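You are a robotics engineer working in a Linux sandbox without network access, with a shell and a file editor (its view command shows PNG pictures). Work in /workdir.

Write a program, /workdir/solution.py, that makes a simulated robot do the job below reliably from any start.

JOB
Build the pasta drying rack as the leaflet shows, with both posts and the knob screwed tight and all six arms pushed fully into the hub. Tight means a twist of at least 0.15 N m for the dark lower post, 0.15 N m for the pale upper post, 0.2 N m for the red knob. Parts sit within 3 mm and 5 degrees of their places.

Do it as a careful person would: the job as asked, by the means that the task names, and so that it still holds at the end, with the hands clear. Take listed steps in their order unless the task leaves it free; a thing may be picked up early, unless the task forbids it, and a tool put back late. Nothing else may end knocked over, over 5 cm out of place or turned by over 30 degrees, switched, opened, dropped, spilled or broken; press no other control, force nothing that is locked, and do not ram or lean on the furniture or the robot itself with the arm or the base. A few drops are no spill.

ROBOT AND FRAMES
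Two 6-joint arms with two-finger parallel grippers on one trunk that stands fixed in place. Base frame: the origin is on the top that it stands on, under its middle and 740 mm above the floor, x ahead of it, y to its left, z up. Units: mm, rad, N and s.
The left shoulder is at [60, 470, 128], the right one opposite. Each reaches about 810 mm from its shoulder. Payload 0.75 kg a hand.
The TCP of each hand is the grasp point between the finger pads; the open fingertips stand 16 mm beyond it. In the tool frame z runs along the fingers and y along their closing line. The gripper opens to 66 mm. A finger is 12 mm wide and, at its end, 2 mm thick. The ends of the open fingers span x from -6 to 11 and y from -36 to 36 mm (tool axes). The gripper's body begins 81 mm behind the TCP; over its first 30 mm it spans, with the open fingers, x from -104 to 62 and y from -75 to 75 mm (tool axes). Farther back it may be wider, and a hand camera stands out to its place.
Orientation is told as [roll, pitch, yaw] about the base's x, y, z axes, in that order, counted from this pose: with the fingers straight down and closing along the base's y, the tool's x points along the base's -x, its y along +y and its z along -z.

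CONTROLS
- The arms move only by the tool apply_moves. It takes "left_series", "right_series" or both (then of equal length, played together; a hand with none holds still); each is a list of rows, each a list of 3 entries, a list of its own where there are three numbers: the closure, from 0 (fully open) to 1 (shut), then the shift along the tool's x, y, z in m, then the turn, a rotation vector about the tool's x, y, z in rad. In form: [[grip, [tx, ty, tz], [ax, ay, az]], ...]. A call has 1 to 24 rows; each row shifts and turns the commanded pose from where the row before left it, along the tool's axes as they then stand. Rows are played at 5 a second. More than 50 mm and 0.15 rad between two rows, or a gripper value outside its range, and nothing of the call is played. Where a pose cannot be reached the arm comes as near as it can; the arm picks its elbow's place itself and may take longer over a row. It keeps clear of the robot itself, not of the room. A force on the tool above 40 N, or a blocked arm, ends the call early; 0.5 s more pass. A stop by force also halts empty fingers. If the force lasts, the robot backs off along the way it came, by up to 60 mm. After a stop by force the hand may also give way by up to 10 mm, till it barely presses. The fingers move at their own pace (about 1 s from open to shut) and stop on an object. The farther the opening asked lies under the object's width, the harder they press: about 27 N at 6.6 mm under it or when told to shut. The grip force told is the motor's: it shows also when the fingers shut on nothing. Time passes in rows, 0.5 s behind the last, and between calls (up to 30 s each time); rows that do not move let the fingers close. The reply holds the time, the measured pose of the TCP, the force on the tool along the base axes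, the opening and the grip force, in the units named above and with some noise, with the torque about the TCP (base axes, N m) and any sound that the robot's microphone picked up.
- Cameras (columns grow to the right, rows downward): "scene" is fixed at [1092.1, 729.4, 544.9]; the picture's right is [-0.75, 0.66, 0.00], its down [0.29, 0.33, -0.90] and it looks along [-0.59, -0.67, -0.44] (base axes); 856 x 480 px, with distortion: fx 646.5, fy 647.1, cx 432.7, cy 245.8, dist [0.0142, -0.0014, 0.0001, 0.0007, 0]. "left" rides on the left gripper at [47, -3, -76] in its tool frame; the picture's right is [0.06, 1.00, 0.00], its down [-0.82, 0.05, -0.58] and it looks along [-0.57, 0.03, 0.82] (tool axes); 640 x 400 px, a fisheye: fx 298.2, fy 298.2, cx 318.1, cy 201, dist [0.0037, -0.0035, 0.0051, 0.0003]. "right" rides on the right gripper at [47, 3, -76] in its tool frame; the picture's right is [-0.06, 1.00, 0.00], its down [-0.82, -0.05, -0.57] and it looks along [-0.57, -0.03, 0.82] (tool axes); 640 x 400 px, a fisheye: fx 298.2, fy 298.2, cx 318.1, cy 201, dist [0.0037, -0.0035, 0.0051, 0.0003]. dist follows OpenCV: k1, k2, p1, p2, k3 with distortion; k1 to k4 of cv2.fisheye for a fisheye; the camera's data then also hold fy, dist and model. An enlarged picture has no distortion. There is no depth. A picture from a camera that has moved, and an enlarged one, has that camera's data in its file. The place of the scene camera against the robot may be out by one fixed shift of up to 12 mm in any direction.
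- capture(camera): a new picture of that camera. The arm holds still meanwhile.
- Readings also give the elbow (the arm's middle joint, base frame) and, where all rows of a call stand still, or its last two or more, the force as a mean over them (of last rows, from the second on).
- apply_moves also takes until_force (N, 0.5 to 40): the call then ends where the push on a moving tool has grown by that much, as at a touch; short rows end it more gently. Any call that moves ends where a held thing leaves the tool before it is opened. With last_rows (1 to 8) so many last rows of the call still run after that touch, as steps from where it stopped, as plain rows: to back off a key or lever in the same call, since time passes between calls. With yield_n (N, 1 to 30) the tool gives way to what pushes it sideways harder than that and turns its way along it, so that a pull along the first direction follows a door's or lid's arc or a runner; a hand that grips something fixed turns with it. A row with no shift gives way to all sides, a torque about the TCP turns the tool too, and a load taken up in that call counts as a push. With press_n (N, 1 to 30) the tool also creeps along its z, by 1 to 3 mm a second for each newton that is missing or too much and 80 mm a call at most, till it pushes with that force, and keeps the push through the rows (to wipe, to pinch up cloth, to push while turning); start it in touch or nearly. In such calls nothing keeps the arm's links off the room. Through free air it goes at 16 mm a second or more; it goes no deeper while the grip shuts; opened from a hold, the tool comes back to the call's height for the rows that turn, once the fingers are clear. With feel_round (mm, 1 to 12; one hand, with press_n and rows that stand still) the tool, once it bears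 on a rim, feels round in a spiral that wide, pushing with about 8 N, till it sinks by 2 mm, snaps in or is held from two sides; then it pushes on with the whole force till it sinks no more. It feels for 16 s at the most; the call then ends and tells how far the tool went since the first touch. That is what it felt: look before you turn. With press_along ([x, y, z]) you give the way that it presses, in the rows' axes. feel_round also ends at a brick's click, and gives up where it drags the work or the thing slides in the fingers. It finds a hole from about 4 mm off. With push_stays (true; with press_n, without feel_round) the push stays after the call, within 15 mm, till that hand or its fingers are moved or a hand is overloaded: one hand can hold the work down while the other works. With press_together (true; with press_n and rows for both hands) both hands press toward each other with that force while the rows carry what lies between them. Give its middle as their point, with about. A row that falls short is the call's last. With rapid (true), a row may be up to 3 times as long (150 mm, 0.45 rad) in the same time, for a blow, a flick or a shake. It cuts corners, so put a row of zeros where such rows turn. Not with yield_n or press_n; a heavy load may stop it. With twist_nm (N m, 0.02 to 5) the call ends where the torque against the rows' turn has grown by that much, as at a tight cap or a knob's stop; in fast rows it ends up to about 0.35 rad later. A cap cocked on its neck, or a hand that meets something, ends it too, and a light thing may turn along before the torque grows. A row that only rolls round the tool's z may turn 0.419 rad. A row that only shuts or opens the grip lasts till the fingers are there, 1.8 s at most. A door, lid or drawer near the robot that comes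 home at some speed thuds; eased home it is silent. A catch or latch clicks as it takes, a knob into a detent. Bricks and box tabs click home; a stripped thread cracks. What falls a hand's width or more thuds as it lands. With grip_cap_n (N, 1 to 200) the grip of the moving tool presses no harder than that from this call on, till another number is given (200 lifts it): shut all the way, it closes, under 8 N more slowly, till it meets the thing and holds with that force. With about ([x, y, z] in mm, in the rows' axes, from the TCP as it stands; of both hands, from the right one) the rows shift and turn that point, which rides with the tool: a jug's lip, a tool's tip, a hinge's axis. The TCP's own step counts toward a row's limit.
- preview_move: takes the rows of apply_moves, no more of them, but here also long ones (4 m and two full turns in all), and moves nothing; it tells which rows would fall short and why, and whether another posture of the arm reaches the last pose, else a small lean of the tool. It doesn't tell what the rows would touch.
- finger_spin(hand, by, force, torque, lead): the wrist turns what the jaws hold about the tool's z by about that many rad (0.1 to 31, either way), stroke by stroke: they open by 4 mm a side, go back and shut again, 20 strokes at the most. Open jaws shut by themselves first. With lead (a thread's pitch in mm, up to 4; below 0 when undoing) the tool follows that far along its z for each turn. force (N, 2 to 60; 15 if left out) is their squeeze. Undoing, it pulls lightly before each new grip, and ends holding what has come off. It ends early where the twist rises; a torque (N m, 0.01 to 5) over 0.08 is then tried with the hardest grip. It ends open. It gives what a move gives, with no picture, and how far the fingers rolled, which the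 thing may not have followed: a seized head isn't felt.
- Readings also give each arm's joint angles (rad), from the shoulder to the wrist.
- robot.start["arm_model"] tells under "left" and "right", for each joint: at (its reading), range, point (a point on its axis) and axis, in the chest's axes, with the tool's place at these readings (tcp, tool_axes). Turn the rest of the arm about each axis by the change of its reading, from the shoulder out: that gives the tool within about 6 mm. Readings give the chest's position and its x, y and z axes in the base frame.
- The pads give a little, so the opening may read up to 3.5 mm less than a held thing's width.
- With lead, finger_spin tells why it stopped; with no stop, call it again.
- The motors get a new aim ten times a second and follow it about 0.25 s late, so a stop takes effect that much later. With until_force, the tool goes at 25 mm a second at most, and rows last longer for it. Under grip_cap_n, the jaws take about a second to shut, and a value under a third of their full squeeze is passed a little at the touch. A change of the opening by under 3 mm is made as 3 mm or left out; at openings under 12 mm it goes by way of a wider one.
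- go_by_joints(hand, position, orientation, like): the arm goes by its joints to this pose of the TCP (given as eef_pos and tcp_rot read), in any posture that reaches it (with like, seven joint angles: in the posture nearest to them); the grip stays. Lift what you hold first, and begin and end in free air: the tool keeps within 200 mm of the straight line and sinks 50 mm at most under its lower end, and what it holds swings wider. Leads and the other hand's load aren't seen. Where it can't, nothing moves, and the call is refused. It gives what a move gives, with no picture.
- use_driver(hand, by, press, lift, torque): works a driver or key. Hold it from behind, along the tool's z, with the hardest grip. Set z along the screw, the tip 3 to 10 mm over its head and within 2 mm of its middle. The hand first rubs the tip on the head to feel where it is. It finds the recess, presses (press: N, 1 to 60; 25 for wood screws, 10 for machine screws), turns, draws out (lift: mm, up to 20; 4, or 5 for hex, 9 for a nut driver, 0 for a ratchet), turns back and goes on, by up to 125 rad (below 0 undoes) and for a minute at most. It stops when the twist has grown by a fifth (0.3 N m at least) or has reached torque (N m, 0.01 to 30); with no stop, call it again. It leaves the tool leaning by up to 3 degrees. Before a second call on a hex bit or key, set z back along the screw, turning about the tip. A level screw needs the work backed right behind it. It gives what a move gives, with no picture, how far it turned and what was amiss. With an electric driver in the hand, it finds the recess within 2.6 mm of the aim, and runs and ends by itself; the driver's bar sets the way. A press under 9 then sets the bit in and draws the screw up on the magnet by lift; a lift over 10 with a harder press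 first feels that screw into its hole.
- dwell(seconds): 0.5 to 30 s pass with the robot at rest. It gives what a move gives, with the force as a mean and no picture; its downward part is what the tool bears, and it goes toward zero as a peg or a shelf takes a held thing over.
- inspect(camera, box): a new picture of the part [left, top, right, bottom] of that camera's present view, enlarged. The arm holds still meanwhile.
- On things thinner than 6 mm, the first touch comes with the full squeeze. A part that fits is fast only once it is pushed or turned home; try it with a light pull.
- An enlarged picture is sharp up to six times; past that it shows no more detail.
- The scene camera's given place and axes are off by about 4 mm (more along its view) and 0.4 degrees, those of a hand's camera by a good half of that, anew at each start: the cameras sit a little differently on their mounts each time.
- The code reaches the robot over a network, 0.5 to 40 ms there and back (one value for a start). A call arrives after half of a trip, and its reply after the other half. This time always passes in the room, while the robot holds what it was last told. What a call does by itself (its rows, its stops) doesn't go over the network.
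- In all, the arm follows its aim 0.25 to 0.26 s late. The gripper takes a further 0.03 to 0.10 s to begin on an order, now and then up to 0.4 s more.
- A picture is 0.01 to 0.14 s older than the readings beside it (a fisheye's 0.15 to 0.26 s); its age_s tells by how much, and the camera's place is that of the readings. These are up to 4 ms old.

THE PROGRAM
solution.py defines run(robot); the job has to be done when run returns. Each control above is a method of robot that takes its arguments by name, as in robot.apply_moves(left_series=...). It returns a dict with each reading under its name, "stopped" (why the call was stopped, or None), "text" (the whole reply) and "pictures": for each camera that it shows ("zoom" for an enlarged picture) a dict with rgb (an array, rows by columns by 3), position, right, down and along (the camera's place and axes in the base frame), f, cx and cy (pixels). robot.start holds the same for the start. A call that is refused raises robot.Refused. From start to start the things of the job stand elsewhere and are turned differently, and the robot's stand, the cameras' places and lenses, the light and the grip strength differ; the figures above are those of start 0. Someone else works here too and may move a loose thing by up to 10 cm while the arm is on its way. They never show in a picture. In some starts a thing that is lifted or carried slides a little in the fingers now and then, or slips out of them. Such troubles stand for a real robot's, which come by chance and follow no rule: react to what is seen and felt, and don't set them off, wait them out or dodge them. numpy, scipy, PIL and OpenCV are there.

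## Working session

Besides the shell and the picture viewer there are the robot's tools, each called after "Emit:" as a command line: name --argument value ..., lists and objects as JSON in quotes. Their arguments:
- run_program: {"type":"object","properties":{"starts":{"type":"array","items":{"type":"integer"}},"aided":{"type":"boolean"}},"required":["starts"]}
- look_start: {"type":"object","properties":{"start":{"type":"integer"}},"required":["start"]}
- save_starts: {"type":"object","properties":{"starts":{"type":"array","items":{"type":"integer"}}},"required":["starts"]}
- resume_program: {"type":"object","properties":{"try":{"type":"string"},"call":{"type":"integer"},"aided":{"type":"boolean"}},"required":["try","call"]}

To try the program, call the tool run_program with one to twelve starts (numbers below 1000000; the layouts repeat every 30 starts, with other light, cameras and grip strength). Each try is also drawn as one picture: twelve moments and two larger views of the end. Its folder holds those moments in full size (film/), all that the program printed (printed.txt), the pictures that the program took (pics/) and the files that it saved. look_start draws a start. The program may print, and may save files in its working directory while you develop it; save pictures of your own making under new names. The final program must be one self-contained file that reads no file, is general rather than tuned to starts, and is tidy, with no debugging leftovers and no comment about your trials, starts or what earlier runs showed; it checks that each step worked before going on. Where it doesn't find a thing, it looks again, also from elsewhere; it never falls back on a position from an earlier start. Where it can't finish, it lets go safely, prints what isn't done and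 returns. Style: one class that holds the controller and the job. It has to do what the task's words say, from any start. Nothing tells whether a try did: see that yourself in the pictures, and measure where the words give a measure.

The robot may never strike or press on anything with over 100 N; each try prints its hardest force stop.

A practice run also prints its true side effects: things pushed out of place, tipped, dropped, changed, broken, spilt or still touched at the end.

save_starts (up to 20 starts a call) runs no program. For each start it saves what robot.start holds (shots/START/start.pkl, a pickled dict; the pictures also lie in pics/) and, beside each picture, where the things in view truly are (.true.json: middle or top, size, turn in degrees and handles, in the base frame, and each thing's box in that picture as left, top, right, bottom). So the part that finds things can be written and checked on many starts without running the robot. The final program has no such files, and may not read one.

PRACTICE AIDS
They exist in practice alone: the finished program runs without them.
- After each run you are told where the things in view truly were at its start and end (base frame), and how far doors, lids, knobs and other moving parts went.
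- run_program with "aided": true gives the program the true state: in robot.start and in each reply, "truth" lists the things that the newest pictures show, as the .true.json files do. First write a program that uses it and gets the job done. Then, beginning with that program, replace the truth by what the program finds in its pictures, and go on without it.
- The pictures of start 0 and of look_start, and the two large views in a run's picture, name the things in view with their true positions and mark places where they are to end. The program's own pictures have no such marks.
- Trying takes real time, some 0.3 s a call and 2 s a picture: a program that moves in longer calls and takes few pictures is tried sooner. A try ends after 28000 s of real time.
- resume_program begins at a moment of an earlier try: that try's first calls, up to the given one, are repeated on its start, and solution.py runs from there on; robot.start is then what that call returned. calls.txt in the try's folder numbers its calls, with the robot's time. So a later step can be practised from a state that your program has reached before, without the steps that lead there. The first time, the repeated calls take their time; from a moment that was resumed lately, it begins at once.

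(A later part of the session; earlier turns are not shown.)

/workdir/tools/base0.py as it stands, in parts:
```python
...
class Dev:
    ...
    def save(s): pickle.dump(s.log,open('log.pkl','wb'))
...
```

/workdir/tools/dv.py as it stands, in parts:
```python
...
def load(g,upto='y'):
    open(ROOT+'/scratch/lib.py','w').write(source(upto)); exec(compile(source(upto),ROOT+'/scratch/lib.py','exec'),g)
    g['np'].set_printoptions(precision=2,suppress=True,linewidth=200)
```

```bash
cd /workdir; cut -c1-260 runs/023_start0/log.txt | grep -v '  look' | grep -v '  end' | head -150
```

```text
[233] grasp left 0.91 12 24.00 55.00 [93.93 -0.   65.67] [ 0.56  0.   -0.83]
[263] hover [  0.31   0.04 139.7 ] [-0.2  -0.16]
[266] down [  1.     1.61 130.46] [-0.24 -0.28] [-2.2  1.7  3.8]
[268] True
[270] [([447.0, 0.0, 198.0], 155.0, 0, [129.0, 266.0])] [([447.0, 0.0, 19.0], -155.0, 0, [0.0, 37.0])]
[273] grasp right 1.46 30 54.00 45.00 [-20.69  -0.    34.69] [ 0.69  0.01 -0.72]
[302] hover [ -0.03  -0.02 269.55] [-0.5  -0.15]
[306] down [  1.48   2.09 227.75] [-2.02 -2.82] [4.1 3.8 0.4]
[321] hover [  0.18   0.28 269.02] [-0.24 -0.04]
[325] down [  0.26   0.14 222.94] [0.41 2.3 ] [5.6 4.4 8.1]
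[346] hover [  0.76   0.34 269.55] [-0.34 -0.14]
[350] down [  0.99   0.51 219.58] [-0.34 -0.19] [8.2 9.7 5.3]
[352] True
[354] [([447.0, 0.0, 237.0], -156.0, 0, [219.0, 255.0])] [([447.0, 0.0, 19.0], -155.0, 0, [0.0, 37.0])]
[355] CHECKPOINT hub 355
[357] grasp left 0.54 12 36.00 70.00 [-10.16  -0.     5.79] [-0.34  0.   -0.94]
[368] steady 76 20.94 [2.96 3.49 3.52]
[368]   at -120.00 56.00 66.13
[395] before True hub [444.3   3.7 219.2] yaw 86.8 tip [-0.5  0.8 -3.4] hold [-11.    4.4] ang [0.  0.1] F 0.3 op 8.90 27.80
[398] in True hub [444.5   3.8 219.3] yaw 86.8 tip [-0.3  0.2  6.1] hold [-11.    4.4] ang [0.1 0.6] F 0.0 op 8.90 27.80
[401] push 2 True hub [444.7   3.8 219.3] yaw 87.4 tip [0.1 0.3 6.7] hold [-11.4   4.4] ang [-0.7  0.9] F 2.2 op 8.90 27.80
[404] push 4 True hub [445.1   4.1 219.4] yaw 87.3 tip [-0.   0.3  7.2] hold [-11.8   4.7] ang [-1.  1.] F 4.6 op 8.50 27.80
[407] push 7 True hub [444.8   4.1 219.5] yaw 87.9 tip [-0.1  0.3  7.7] hold [-12.1   4.9] ang [-2.   1.1] F 7.9 op 8.90 27.40
[410] push 10 True hub [445.1   4.2 219.6] yaw 88.2 tip [-0.1  0.4  8.5] hold [-12.6   4.9] ang [-2.4  1. ] F 10.5 op 8.90 27.40
[413] push 13 True hub [445.    4.1 219.6] yaw 90.7 tip [-0.1  0.4 10. ] hold [-12.3   4.6] ang [-5.6  0.7] F 12.7 op 8.90 27.00
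[416] push 16 True hub [444.4   3.6 219.8] yaw 91.7 tip [0.4 0.4 9.8] hold [-11.9   4.5] ang [-6.6  0.3] F 16.9 op 8.50 27.00
[419] push 19 True hub [443.5   3.1 219.8] yaw 93.2 tip [0.6 0.1 9.4] hold [-9.5  3.3] ang [-7.5  0.6] F 15.9 op 8.50 27.00
[422] push 22 True hub [443.8   4.3 219.5] yaw 95.7 tip [ 2.7 -1.4 21.2] hold [-11.5   2.8] ang [-7.9  3.3] F 15.5 op 7.80 27.00
[425] push 25 True hub [444.2   5.3 219.6] yaw 96.9 tip [ 5.6 -3.9 38. ] hold [-11.9   1.8] ang [-8.2  5. ] F 15.5 op 7.80 27.00
[428] push 28 True hub [443.1   6.  219.5] yaw 97.4 tip [ 7.8 -5.2 56.6] hold [-12.5   1.4] ang [-8.1  4.5] F 16.6 op 7.80 27.00
[431] push 31 True hub [440.3   3.4 219.9] yaw 96.9 tip [10.9 -6.9 72.2] hold [-11.4   0.9] ang [-8.5  4.7] F 18.6 op 7.80 24.10
[435] eased True hub [445.2  -0.5 219.9] yaw 97.9 tip [ 9.  -7.3 72.8] hold [-10.7   0.3] ang [-9.9  5.7] F -0.2 op 7.40 24.10
[443] released [10.79 -7.17 71.57] 5.43 [([448.0, 86.0, 239.0], 87.0, 14, [225.0, 252.0])] [([446.0, -5.0, 237.0], -147.0, 0, [219.0, 256.0])]
[449] grasp right 0.70 12 36.00 110.00 [-10.16  -0.     5.79] [-0.34  0.   -0.94]
[466] steady 75 18.20 [3.1  4.23 4.27]
[466]   at 120.00 56.00 67.68
[491] before True hub [444.3   0.  219.5] yaw -90.6 tip [ 0.2  0.4 -3.4] hold [-11.7   4.3] ang [0.  0.2] F 1.3 op 8.50 28.90
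[494] in True hub [444.5   0.5 219.6] yaw -90.8 tip [-0.5  0.2  4.8] hold [-12.    4.3] ang [0.3 0.3] F 2.5 op 8.50 28.90
[497] push 2 True hub [444.2   0.1 219.6] yaw -90.5 tip [-0.4  0.1  7.3] hold [-12.1   4.5] ang [-0.3  0.9] F 1.0 op 8.50 28.90
[500] push 4 True hub [444.1   0.3 219.7] yaw -90.7 tip [-0.5 -0.4 11.4] hold [-12.4   4.5] ang [-0.1  0.6] F 2.3 op 8.50 28.90
[503] push 7 True hub [443.8  -0.5 219.8] yaw -91.3 tip [-0.5 -0.4 19.6] hold [-12.4   4.8] ang [-0.1  1.3] F 1.9 op 8.50 28.90
[506] push 10 True hub [444.8   0.5 219.8] yaw -90.8 tip [ 0.8 -0.  18.9] hold [-11.2   3.8] ang [0.4 0. ] F 9.0 op 8.50 28.90
[509] push 13 True hub [444.6   0.6 219.9] yaw -90.9 tip [ 0.5 -0.4 20.1] hold [-11.4   3.7] ang [ 1.  -0.3] F 11.1 op 8.50 28.90
[512] push 16 True hub [444.6   0.7 220.1] yaw -90.9 tip [ 0.4 -0.5 20.3] hold [-10.7   3. ] ang [ 1.  -0.4] F 14.9 op 8.10 28.90
[515] push 19 True hub [444.2   0.3 220.2] yaw -90.9 tip [ 0.2 -0.7 24. ] hold [-11.4   2.5] ang [0.6 0.4] F 14.8 op 8.10 28.90
[518] push 22 True hub [444.5   0.9 220.1] yaw -93.5 tip [-0.6 -0.7 30.2] hold [-12.9   1.4] ang [0.4 1.6] F 16.6 op 7.80 28.50
[521] push 25 True hub [443.2   1.1 220. ] yaw -96.1 tip [-2.1 -0.5 41.6] hold [-14.    1.3] ang [2.1 3. ] F 16.8 op 7.40 27.80
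[526] push 28 False hub [439.8   2.5 219.8] yaw -96.2 tip [-3.5 -0.3 48.3] hold [-6.4 -2.3] ang [3.1 3. ] F 14.6 op 7.40 25.90
[529] push 31 True hub [437.8   2.7 219.6] yaw -94.8 tip [-3.8  1.7 63.6] hold [-4.5 -3.2] ang [2.7 0.1] F 17.7 op 7.40 24.10
[531]   STOP stopped in row 4 (left hand): the held thing left the tool; the commanded pose is now the measured one
[533] eased True hub [441.3   7.  219.5] yaw -90.1 tip [ 5.6 -3.2 58.4] hold [-2.9 -3.3] ang [-2.7  6.8] F -1.2 op 7.80 1.50
[541] released [ 1.78  6.39 57.89] 2.74 [([450.0, 96.0, 232.0], 86.0, 13, [224.0, 241.0]), ([447.0, -84.0, 234.0], 90.0, 33, [222.0, 245.0])] [([446.0, 5.0, 240.0], -148.0, 4, [219.0, 261.0])]
[546] grasp left 0.53 12 36.00 70.00 [-10.16  -0.     5.79] [-0.34  0.   -0.94]
[563] steady 76 11.48 []
[563]   at -120.00 48.00 1.58
[590] before True hub [452.2   1.9 219.9] yaw 162.4 tip [ 2.9 -0.1 -5.9] hold [-13.5   5.5] ang [ 1.  -0.6] F 0.2 op 8.90 43.70
[593] in True hub [454.2   0.8 220.1] yaw 161.3 tip [ 3.   0.5 -2.6] hold [-12.9   5.3] ang [ 1.3 -1. ] F 4.8 op 8.90 43.70
[596] push 2 True hub [454.8   1.2 220.4] yaw 160.7 tip [ 5.  -0.  -3.4] hold [-12.3   5.1] ang [ 1.5 -0.7] F 3.2 op 8.90 43.70
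[599] push 4 True hub [454.9   0.7 220.3] yaw 161.1 tip [ 3.2  0.2 -2.8] hold [-12.4   5. ] ang [ 1.5 -0.7] F 3.7 op 8.90 43.70
[602] push 7 True hub [455.7   1.1 220.5] yaw 160.4 tip [ 4.9 -0.1 -3.5] hold [-12.1   5. ] ang [ 2.4 -0.6] F 7.4 op 8.90 43.70
[605] push 10 True hub [456.3   0.7 220.4] yaw 159.5 tip [ 5.4 -0.  -3.9] hold [-11.9   4.9] ang [ 3.5 -0.6] F 11.4 op 8.90 43.70
[608] push 13 True hub [456.    0.4 220.4] yaw 159.4 tip [ 5.3  0.1 -3.7] hold [-11.1   4.3] ang [ 3.2 -0.3] F 12.6 op 8.50 43.70
[609]   STOP stopped in row 5 (right hand): the held thing left the tool; the commanded pose is now the measured one
[613] push 16 False hub [447.    5.7 220.4] yaw 160.9 tip [6.2 2.  9.5] hold [-11.    4.2] ang [ 1.2 -1. ] F 13.0 op 7.40 27.40
[617] eased True hub [446.3   6.3 220.2] yaw 159.5 tip [  9.8 -10.9  17.5] hold [-20.5   4.1] ang [-1.6  9.1] F 0.7 op 7.40 27.00
[620]   SOUND heard thud
[625] released [ 10.66 -10.99  16.56] 9.25 [([428.0, 88.0, 235.0], 102.0, 14, [225.0, 245.0]), ([459.0, -90.0, 225.0], 98.0, 35, [208.0, 242.0]), ([322.0, 20.0, 6.0], 94.0, 169, [-1.0, 13.0])] [([446.0, -1.0, 237.0], -141.0, 1, [219.0, 256.0])]
[629] real 846.64
```

```bash
cd /workdir
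cd runs/023_start0; grep -n 'look' log.txt | sed -n '14,22p' | cut -c1-200; ls look_03[5-9]* look_04[4-6]*; python3 - <<'EOF'
import cv2,numpy as np,glob
fs=sorted(glob.glob('pics/*zoom.png')); print(len(fs),fs[:3],fs[-3:])
EOF
```

```text
20:[300]   look 0.4s hub+[[277/292]/[309/367]] foot+[[119/120]/[0/0]] dark-[[0/0]/[0/0]] pale+[[0/4]/[70/71]] tool 0.0 0.3
22:[306]   look 0.4s hub+[[266/281]/[367/391]] foot+[[106/109]/[0/0]] dark-[[0/0]/[0/0]] pale+[[5/9]/[82/85]] tool 0.1 0.5
24:[309]   look 0.4s hub+[[259/276]/[315/386]] foot+[[140/144]/[0/0]] dark-[[0/0]/[0/0]] pale+[[0/0]/[46/47]] tool 0.0 0.5
25:[319]   look 0.4s hub+[[269/284]/[300/368]] foot+[[109/113]/[0/0]] dark-[[0/0]/[0/0]] pale+[[8/12]/[73/73]] tool 0.1 0.9
27:[325]   look 0.4s hub+[[331/351]/[361/377]] foot+[[104/106]/[0/0]] dark-[[0/0]/[0/0]] pale+[[10/11]/[49/50]] tool 0.0 1.4
29:[328]   look 0.4s hub+[[322/348]/[312/383]] foot+[[118/121]/[0/0]] dark-[[0/0]/[0/0]] pale+[[0/0]/[53/54]] tool 0.0 0.4
30:[338]   look 0.4s hub+[[335/359]/[315/372]] foot+[[139/145]/[0/0]] dark-[[0/0]/[0/0]] pale+[[0/0]/[71/72]] tool 0.0 0.4
32:[350]   look 0.4s hub+[[318/345]/[369/384]] foot+[[106/107]/[0/0]] dark-[[0/0]/[0/0]] pale+[[19/23]/[52/54]] tool 0.0 0.3
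37:[356]   look 0.2s foot-[[0/0]] dark+[[49/50]] pale+[[116/117]] hub+[[288/292]] tool 0.0 0.6
look_0350.jpg
look_0356.jpg
look_0357.jpg
look_0359.jpg
look_0363.jpg
look_0368.jpg
look_0371.jpg
look_0383.jpg
look_0388.jpg
look_0395.jpg
look_0398.jpg
look_0441.jpg
look_0449.jpg
look_0451.jpg
look_0457.jpg
look_0466.jpg
look_0469.jpg
155 ['pics/274_zoom.png', 'pics/276_zoom.png', 'pics/278_zoom.png'] ['pics/669_zoom.png', 'pics/674_zoom.png', 'pics/675_zoom.png']
```

```bash
cd /workdir/runs/023_start0; python3 - <<'EOF'
import cv2,numpy as np,json,glob,pickle
L=pickle.load(open('log.pkl','rb')); P=[d['n'] for d in L if d['call'] in('inspect','capture')]
fs=sorted(glob.glob('pics/*.png')); fs=fs[len(fs)-len(P):]; M=dict(zip(P,fs))
def g(n,h=480): i=cv2.imread(M[n]); return cv2.resize(i,(i.shape[1]*h//i.shape[0],h),interpolation=cv2.INTER_CUBIC)
rows=[np.hstack([g(357),g(449)]),np.hstack([g(395),g(491)]),np.hstack([g(440),g(538)])]
w=max(i.shape[1] for i in rows); cv2.imwrite('/workdir/scratch/v.jpg',np.vstack([np.pad(i,((0,0),(0,w-i.shape[1]),(0,0))) for i in rows]),[1,92])
EOF
```

```text
(no output)
```

View /workdir/scratch/v.jpg

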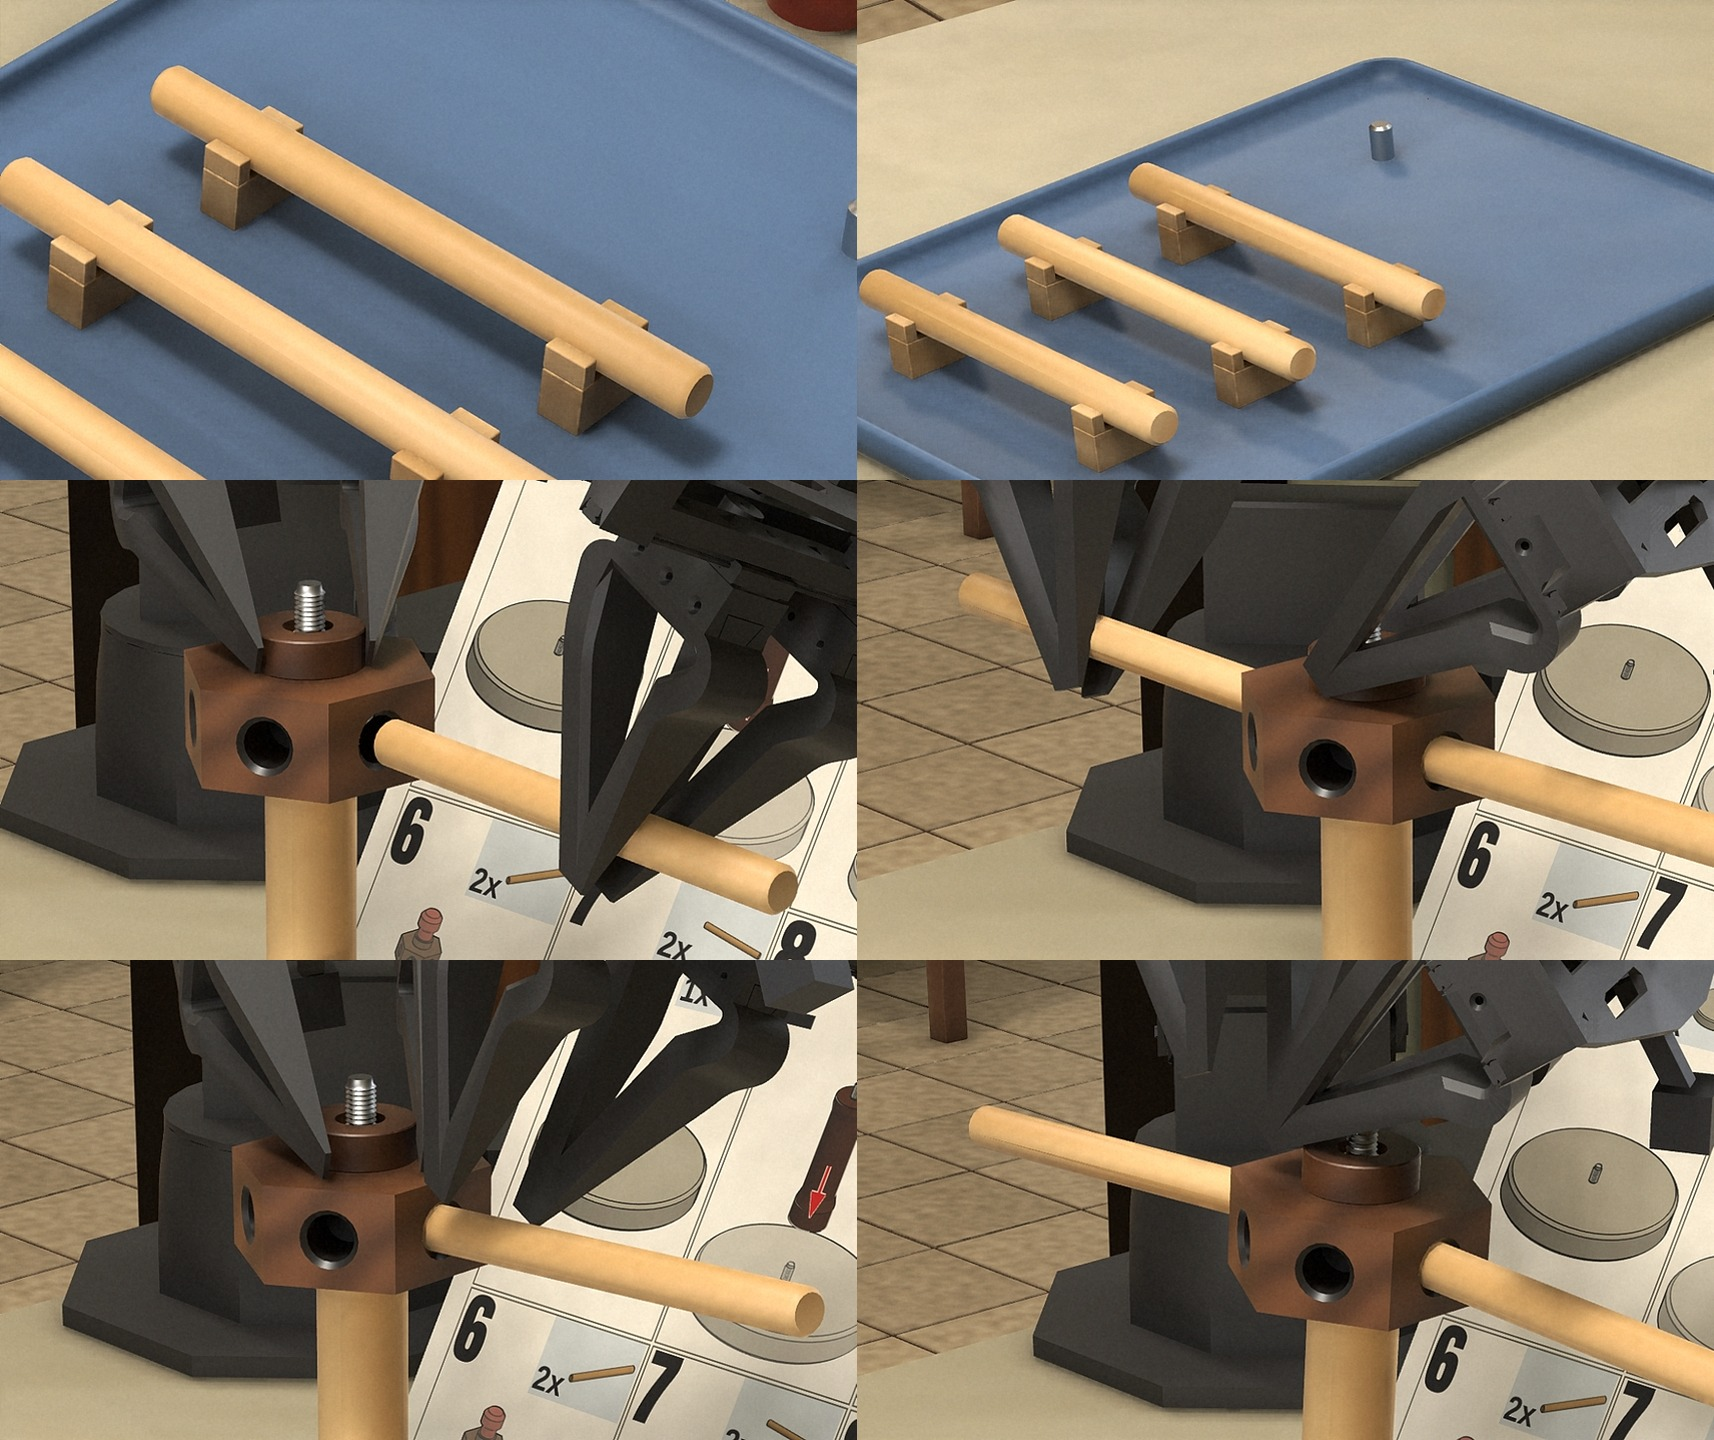

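```bash
cd /workdir; ls pics scratch/*.png scratch/*.jpg 2>/dev/null | tr '\n' ' '; for r in 002_start1 003_start0 004_start0 006_start0 006_start2; do echo; echo $r; ls runs/$r/pics | grep png | tr '\n' ' ' | cut -c1-400; done
```

```text
scratch/a.jpg scratch/b.jpg scratch/f0.jpg scratch/f2.jpg scratch/m.png scratch/m0.jpg scratch/m1.jpg scratch/s0.jpg scratch/s10.jpg scratch/s13.jpg scratch/s16.jpg scratch/s18.jpg scratch/s4.jpg scratch/s5.jpg scratch/s8.jpg scratch/v.jpg  pics: 
002_start1
000_left.png 000_right.png 000_scene.png 

003_start0
000_left.png 000_right.png 000_scene.png 001_zoom.png 002_zoom.png 003_zoom.png 004_zoom.png 005_zoom.png 006_zoom.png 007_zoom.png 008_zoom.png 009_zoom.png 010_zoom.png 

004_start0
000_left.png 000_right.png 000_scene.png 076_left.png 

006_start0
000_left.png 000_right.png 000_scene.png 004_left.png 005_zoom.png 008_left.png 009_zoom.png 011_left.png 012_zoom.png 014_left.png 015_zoom.png 

006_start2
000_left.png 000_right.png 000_scene.png 004_left.png 005_zoom.png 008_left.png 009_zoom.png 011_left.png 012_zoom.png 014_left.png 015_zoom.png 
```

```bash
cd /workdir; ls runs src exp tools; wc -l src/*
```

```text
exp:
common.py
e10.py
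e11.py
e12.py
e13.py
e14.py
e15.py
e16.py
e17.py
e18.py
e19.py
e3.py
e4.py
e5.py
e6.py
e7.py
e8.py
e9.py

runs:
002_start1
003_start0
004_start0
005_start0
005_start1
005_start7
006_start0
006_start2
007_start7
008_start7
009_start7
010_start7
011_start15
012_start15
013_start15
014_start0
014_start10
014_start13
014_start16
014_start18
014_start4
014_start5
014_start8
015_start0
016_start0
017_start0
018_start0
019_start0
020_start0
021_start0
022_start0
023_start0

src:
a_head.py
b_shapes.py
c_views.py
d_fit.py
e_arm.py
f_grasps.py
g_find.py
k_robot.py
l_look.py
n_handle.py
p_rack.py
q_spokes.py

tools:
base0.py
build.py
draw.py
dv.py
fake.py
hooks.py
kin.py
lg.py
tab.py
   87 src/a_head.py
  243 src/b_shapes.py
   99 src/c_views.py
  269 src/d_fit.py
  127 src/e_arm.py
   80 src/f_grasps.py
   97 src/g_find.py
  270 src/k_robot.py
  156 src/l_look.py
  132 src/n_handle.py
  222 src/p_rack.py
   70 src/q_spokes.py
 1852 total
```

```bash
cd /workdir; ls runs/003_start0/pics | head -30; cat exp/e19.py; cat src/q_spokes.py
```

```text
000_left.json
000_left.png
000_right.json
000_right.png
000_scene.json
000_scene.png
001_zoom.json
001_zoom.png
002_zoom.json
002_zoom.png
003_zoom.json
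003_zoom.png
004_zoom.json
004_zoom.png
005_zoom.json
005_zoom.png
006_zoom.json
006_zoom.png
007_zoom.json
007_zoom.png
008_zoom.json
008_zoom.png
009_zoom.json
009_zoom.png
010_zoom.json
010_zoom.png
OVERLAY=True
def main(robot):
    c=resumed(robot,'/workdir/runs/017_start0/state_dark.pkl')
    for b in (c.pale,c.hub):
        if b is c.hub: SEATS['hub']=(219.6,266.6)
        c.locate(b); a=c.fetch(b,c.foot.at@seat_poses(b.kind)); ok=c.set_on_stud(a); say(ok); say(tt(c,b.kind),tt(c,'foot'))
        if not ok: raise RuntimeError('not set')
        c.park(a)
    checkpoint(c,'hub'); c.top=c.hub; COLLARS['hub']=(35,30)
    blur(c.hub.links[-1],0.1,(0,0,5)); c.look(c.rack,[c.far_view(c.hub,c.pale)])
    for a,az in ((c.left,90),(c.right,-90),(c.left,150)):
        h=int(np.argmax([c.hole_way(k)@heading(rad(az)) for k in range(6)]))
        d=min([b for b in c.dowels if b.at[1,3]*a.side>0 and b.at[2,3]<50],key=lambda b:b.at[0,3])
        def status(tag):
            ok=c.look_at_hub([a]); w=c.hole_way(h); t=np.cross(EZ,heading(a.q[0])); ax=d.at[:3,2]*np.sign(d.at[:3,2]@w)
            say(tag,ok,'hub',c.hub.at[:3,3].round(1),'yaw %.1f'%np.degrees(azimuth(w)),'tip',c.tip_in_hole(d,h).round(1),'hold',(inv(a.joints.at)@d.at)[[0,2],3].round(1),'ang',np.degrees([ax@np.cross(EZ,w),ax[2]]).round(1),'F %.1f'%(a.force@t/(w@t)),'op',a.opening,a.other.opening)
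        c.locate(d); c.fetch(d,c.spoke_poses(h,15),c.hole_way(h)*95,[a])
        tool_at=c.present(a,h); status('before')
        c.lower(a,tool_at(5),4.0); status('in'); tool,held,w=a.joints.at,a.other.joints.at,c.hole_way(h); leads=[x.lead for x in c.arms]
        for F in (2,4,7,10,13,16,19,22,25,28,31):
            r=c.exert([(a,tool,-w*F),(a.other,held,w*F)]); status('push %d'%F)
            if r or abs((inv(a.joints.at)@d.at)[0,3])<2: break
        for F in (12,1): c.exert([(a,tool,-w*F),(a.other,held,w*F)])
        status('eased')
        for x,l in zip(c.arms,leads): x.lead=l
        c.relax(a); c.relax(a.other)
        c.release(a,30,c.hub); c.rack.append(d); blur(d.links[-1],1,2); c.slide(a,backed(a.joints.at,35))
        c.look([c.hub,d],[c.far_view(c.hub,d),c.near_view(a,c.hub,d)]); say('released',c.tip_in_hole(d,h),np.degrees(d.at[2,2]),[t for t in tt(c,'arm') if t[0][2]>100 or t[0][2]<15],tt(c,'hub'))
        c.set_fingers(a.other,54); c.slide(a.other,backed(a.other.joints.at,30)); c.park(a.other); c.park(a)

    # ------------------------------------------------------------ the wooden arms

    def hole_way(self, hole):
        return self.hub.at[:3, :3] @ HOLES[hole]

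    def spoke_poses(self, hole, depth):
        """The poses of a wooden arm with its end so deep in a hole."""
        centre = HOLES[hole] * (HUB_FLAT + 70 - depth) + EZ * HOLE_Z
        return self.hub.at @ np.vstack([spun(pose(centre, frame(HOLES[hole] * way, EZ)), 48) for way in (1, -1)])

    def tip_in_hole(self, dowel, hole):
        """A wooden arm's inner end against the mouth of a hole: to the side, upward and inward."""
        ends = apply(inv(self.hub.at) @ dowel.at, [70 * EZ, -70 * EZ]) - HOLES[hole] * HUB_FLAT - EZ * HOLE_Z
        return ends[np.argmin(ends @ HOLES[hole])] @ np.column_stack([np.cross(EZ, HOLES[hole]), EZ, -HOLES[hole]])

    def look_at_hub(self, arms, shift=1.5):
        """Measures the hub and the wooden arms that are held at it."""
        loads = [arm.load for arm in arms if arm.load]
        top = [b for b in self.rack if b.kind in ("pale", "hub", "knob")]
        for doubt in (shift, 4 * shift + 4):
            blur(self.foot.links[0], (doubt, doubt, 0.2), (0.1, 0.1, 0))
            blur(self.hub.links[-1], 0.02, (0, 0, doubt))
            for load in loads:
                blur(load.links[-1], (doubt, 0.1, 0.4 * doubt), (0.2, doubt, 0.3), about=np.zeros(3))
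            window = middle(self.hub) + np.array([[x, y, z] for x in (-45, 45) for y in (-45, 45) for z in (-25, 25)])
            views = [self.picture(arm.camera, np.vstack([window, arm.joints.at[:3, 3]])) for arm in arms]
            wide = np.vstack([window] + [apply(load.at, skin("arm")) for load in loads])
            seen = self.look(top + loads, views + [self.picture(self.scene, wide)])
            if all(any(b is own for b in seen) for own in [self.hub] + loads):
                return True
        return False

    def steady(self, arm, way, beside):
        """Grips the rack's top so that it bears a push along the way, clear of the other arm's postures."""
        top = self.top
        height, width = COLLARS[top.kind]
        cones = CONES.reshape(-1, 4, 4)
        q, costs = joints_for(arm, pose(apply(top.at, EZ * height)) @ cones)
        costs += 4 * (1 - np.abs(cones[:, :3, 1] @ way))
        order = np.argsort(costs)[:np.isfinite(costs).sum()]
        room = self.clearances(arm, q[order], width + 24, None, [top], beside)
        say('steady', len(order), room.max(), np.sort(costs[order][room > 12])[:3])
        grasp = cones[order[np.argmax(room > 12)]]
        say('  at', np.degrees(azimuth(-grasp[:3, 2])), np.degrees(np.arccos(-grasp[2, 2])), np.degrees(np.arccos(abs(grasp[:3, 1] @ way))))
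        arm.asked = width + 24
        self.travel(arm, self.solved(arm, backed(pose(apply(top.at, EZ * height)) @ grasp, 14)))
        self.look_at_hub([arm])
        self.slide(arm, pose(apply(top.at, EZ * height)) @ grasp, 6.0, 1.5)
        self.set_fingers(arm, 0.0)

    def present(self, arm, hole):
        """Brings the end of the held wooden arm before a hole."""
        dowel, hold, way = arm.load, arm.load.links[-1], self.hole_way(hole)
        tools = self.spoke_poses(hole, 0) @ inv(hold.at)
        costs = np.max([joints_for(arm, pose(way * out) @ tools)[1] for out in (-20, 25, 80)], axis=0)
        costs[tools[:, :3, 0] @ way < 0] = np.inf
        best = self.free_goal(arm, pose(-way * 20) @ tools, costs, 30, [dowel])

        def tool_at(depth):
            return self.spoke_poses(hole, depth)[best] @ inv(hold.at)

        tip = apply(hold.at, -70 * EZ * np.sign(hold.at[0, 2]))
        self.steady(arm.other, way, self.solved(arm, np.array([tool_at(depth) for depth in (-20, 0, 22)])))
        self.travel(arm, self.solved(arm, tool_at(-20)), 12.0)
        for depth in (-6, -3):
            if not self.look_at_hub([arm]):
                raise RuntimeError("hub not seen")
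            self.slide(arm, tool_at(depth), 6.0, 1.0, tip)
        return tool_at
```

```bash
cd /workdir; python3 -c "
from PIL import Image
import glob
fs=sorted(glob.glob('runs/003_start0/pics/0*_zoom.png'))
for f in fs: print(f,Image.open(f).size)
ims=[Image.open(f).convert('RGB').resize((428,240)) for f in fs]
W=Image.new('RGB',(428*4,240*3))
for i,m in enumerate(ims): W.paste(m,(428*(i%4),240*(i//4)))
W.save('scratch/v.jpg',quality=85)
"
```

```text
runs/003_start0/pics/001_zoom.png (856, 479)
runs/003_start0/pics/002_zoom.png (856, 479)
runs/003_start0/pics/003_zoom.png (856, 479)
runs/003_start0/pics/004_zoom.png (856, 479)
runs/003_start0/pics/005_zoom.png (856, 479)
runs/003_start0/pics/006_zoom.png (856, 479)
runs/003_start0/pics/007_zoom.png (856, 479)
runs/003_start0/pics/008_zoom.png (856, 479)
runs/003_start0/pics/009_zoom.png (856, 479)
runs/003_start0/pics/010_zoom.png (640, 640)
```

View /workdir/scratch/v.jpg

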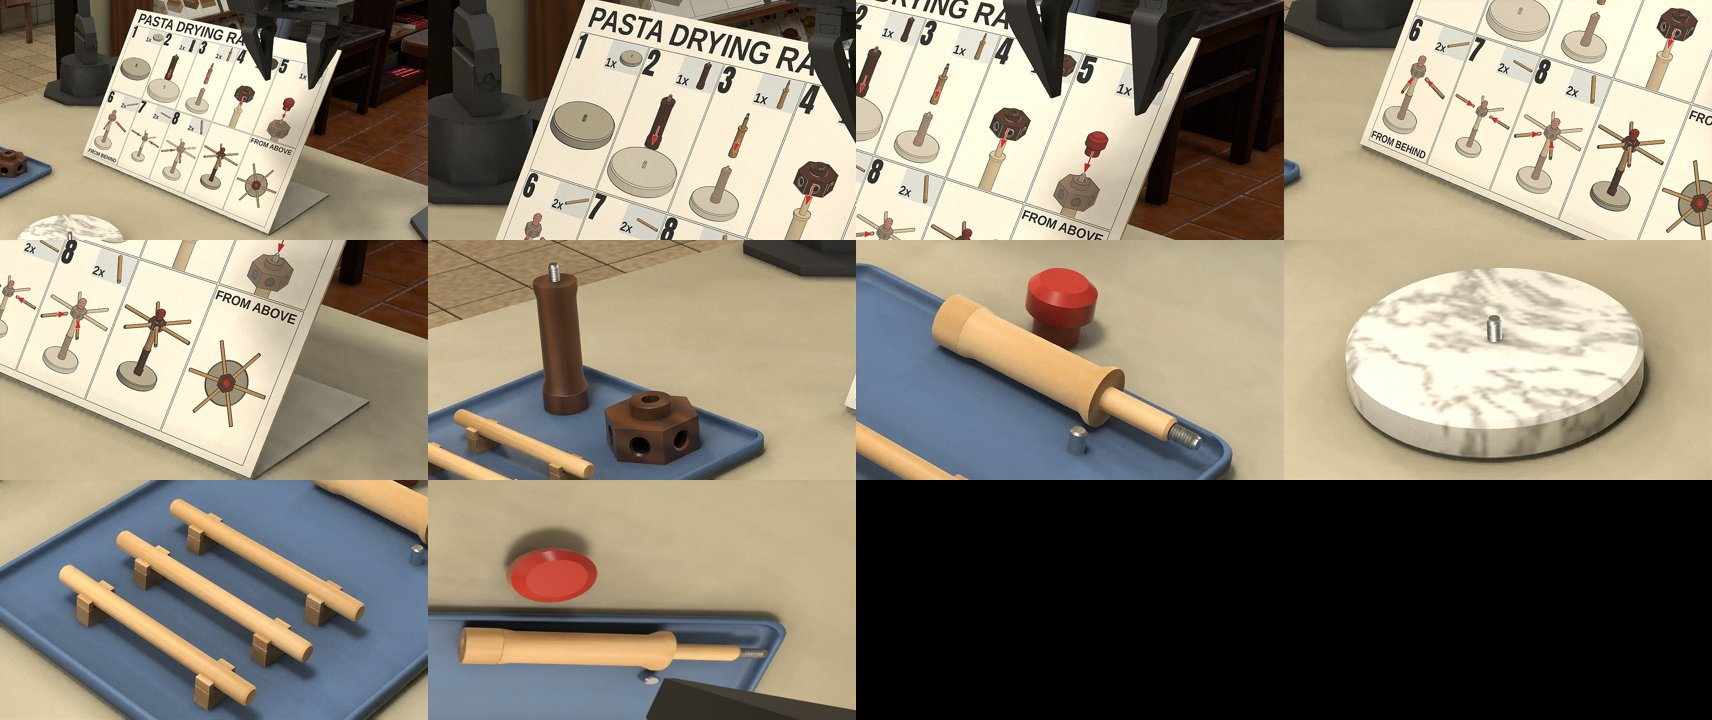

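```bash
cd /workdir; python3 -c "
from PIL import Image
a=Image.open('runs/003_start0/pics/005_zoom.png').convert('RGB').crop((220,110,600,420)).resize((1140,930),Image.LANCZOS)
a.save('scratch/v.jpg',quality=88)
"; cat start0/pics/000_scene.json | head -c 600; ls start0 start0/pics shots/0 shots/0/pics; python3 -c "
import json,glob
for f in glob.glob('shots/0/pics/*scene*.true.json'):
    for t in json.load(open(f)): print(t)
" | cut -c1-330
```

```text
{"position": [1092.1, 729.4, 544.9], "right": [-0.7505, 0.6609, 0.0], "down": [0.293, 0.3327, -0.8964], "along": [-0.5924, -0.6727, -0.4433], "f": 646.5, "cx": 432.7, "cy": 245.8, "fy": 647.1, "dist": [0.0142, -0.0014, 0.0001, 0.0007, 0], "model": "radial", "age_s": 0.098}shots/0:
pics
start.pkl

shots/0/pics:
000_left.json
000_left.png
000_left.true.json
000_right.json
000_right.png
000_right.true.json
000_scene.json
000_scene.png
000_scene.true.json

start0:
pics

start0/pics:
000_left.json
000_left.png
000_right.json
000_right.png
000_scene.json
000_scene.png
time_s
things
```

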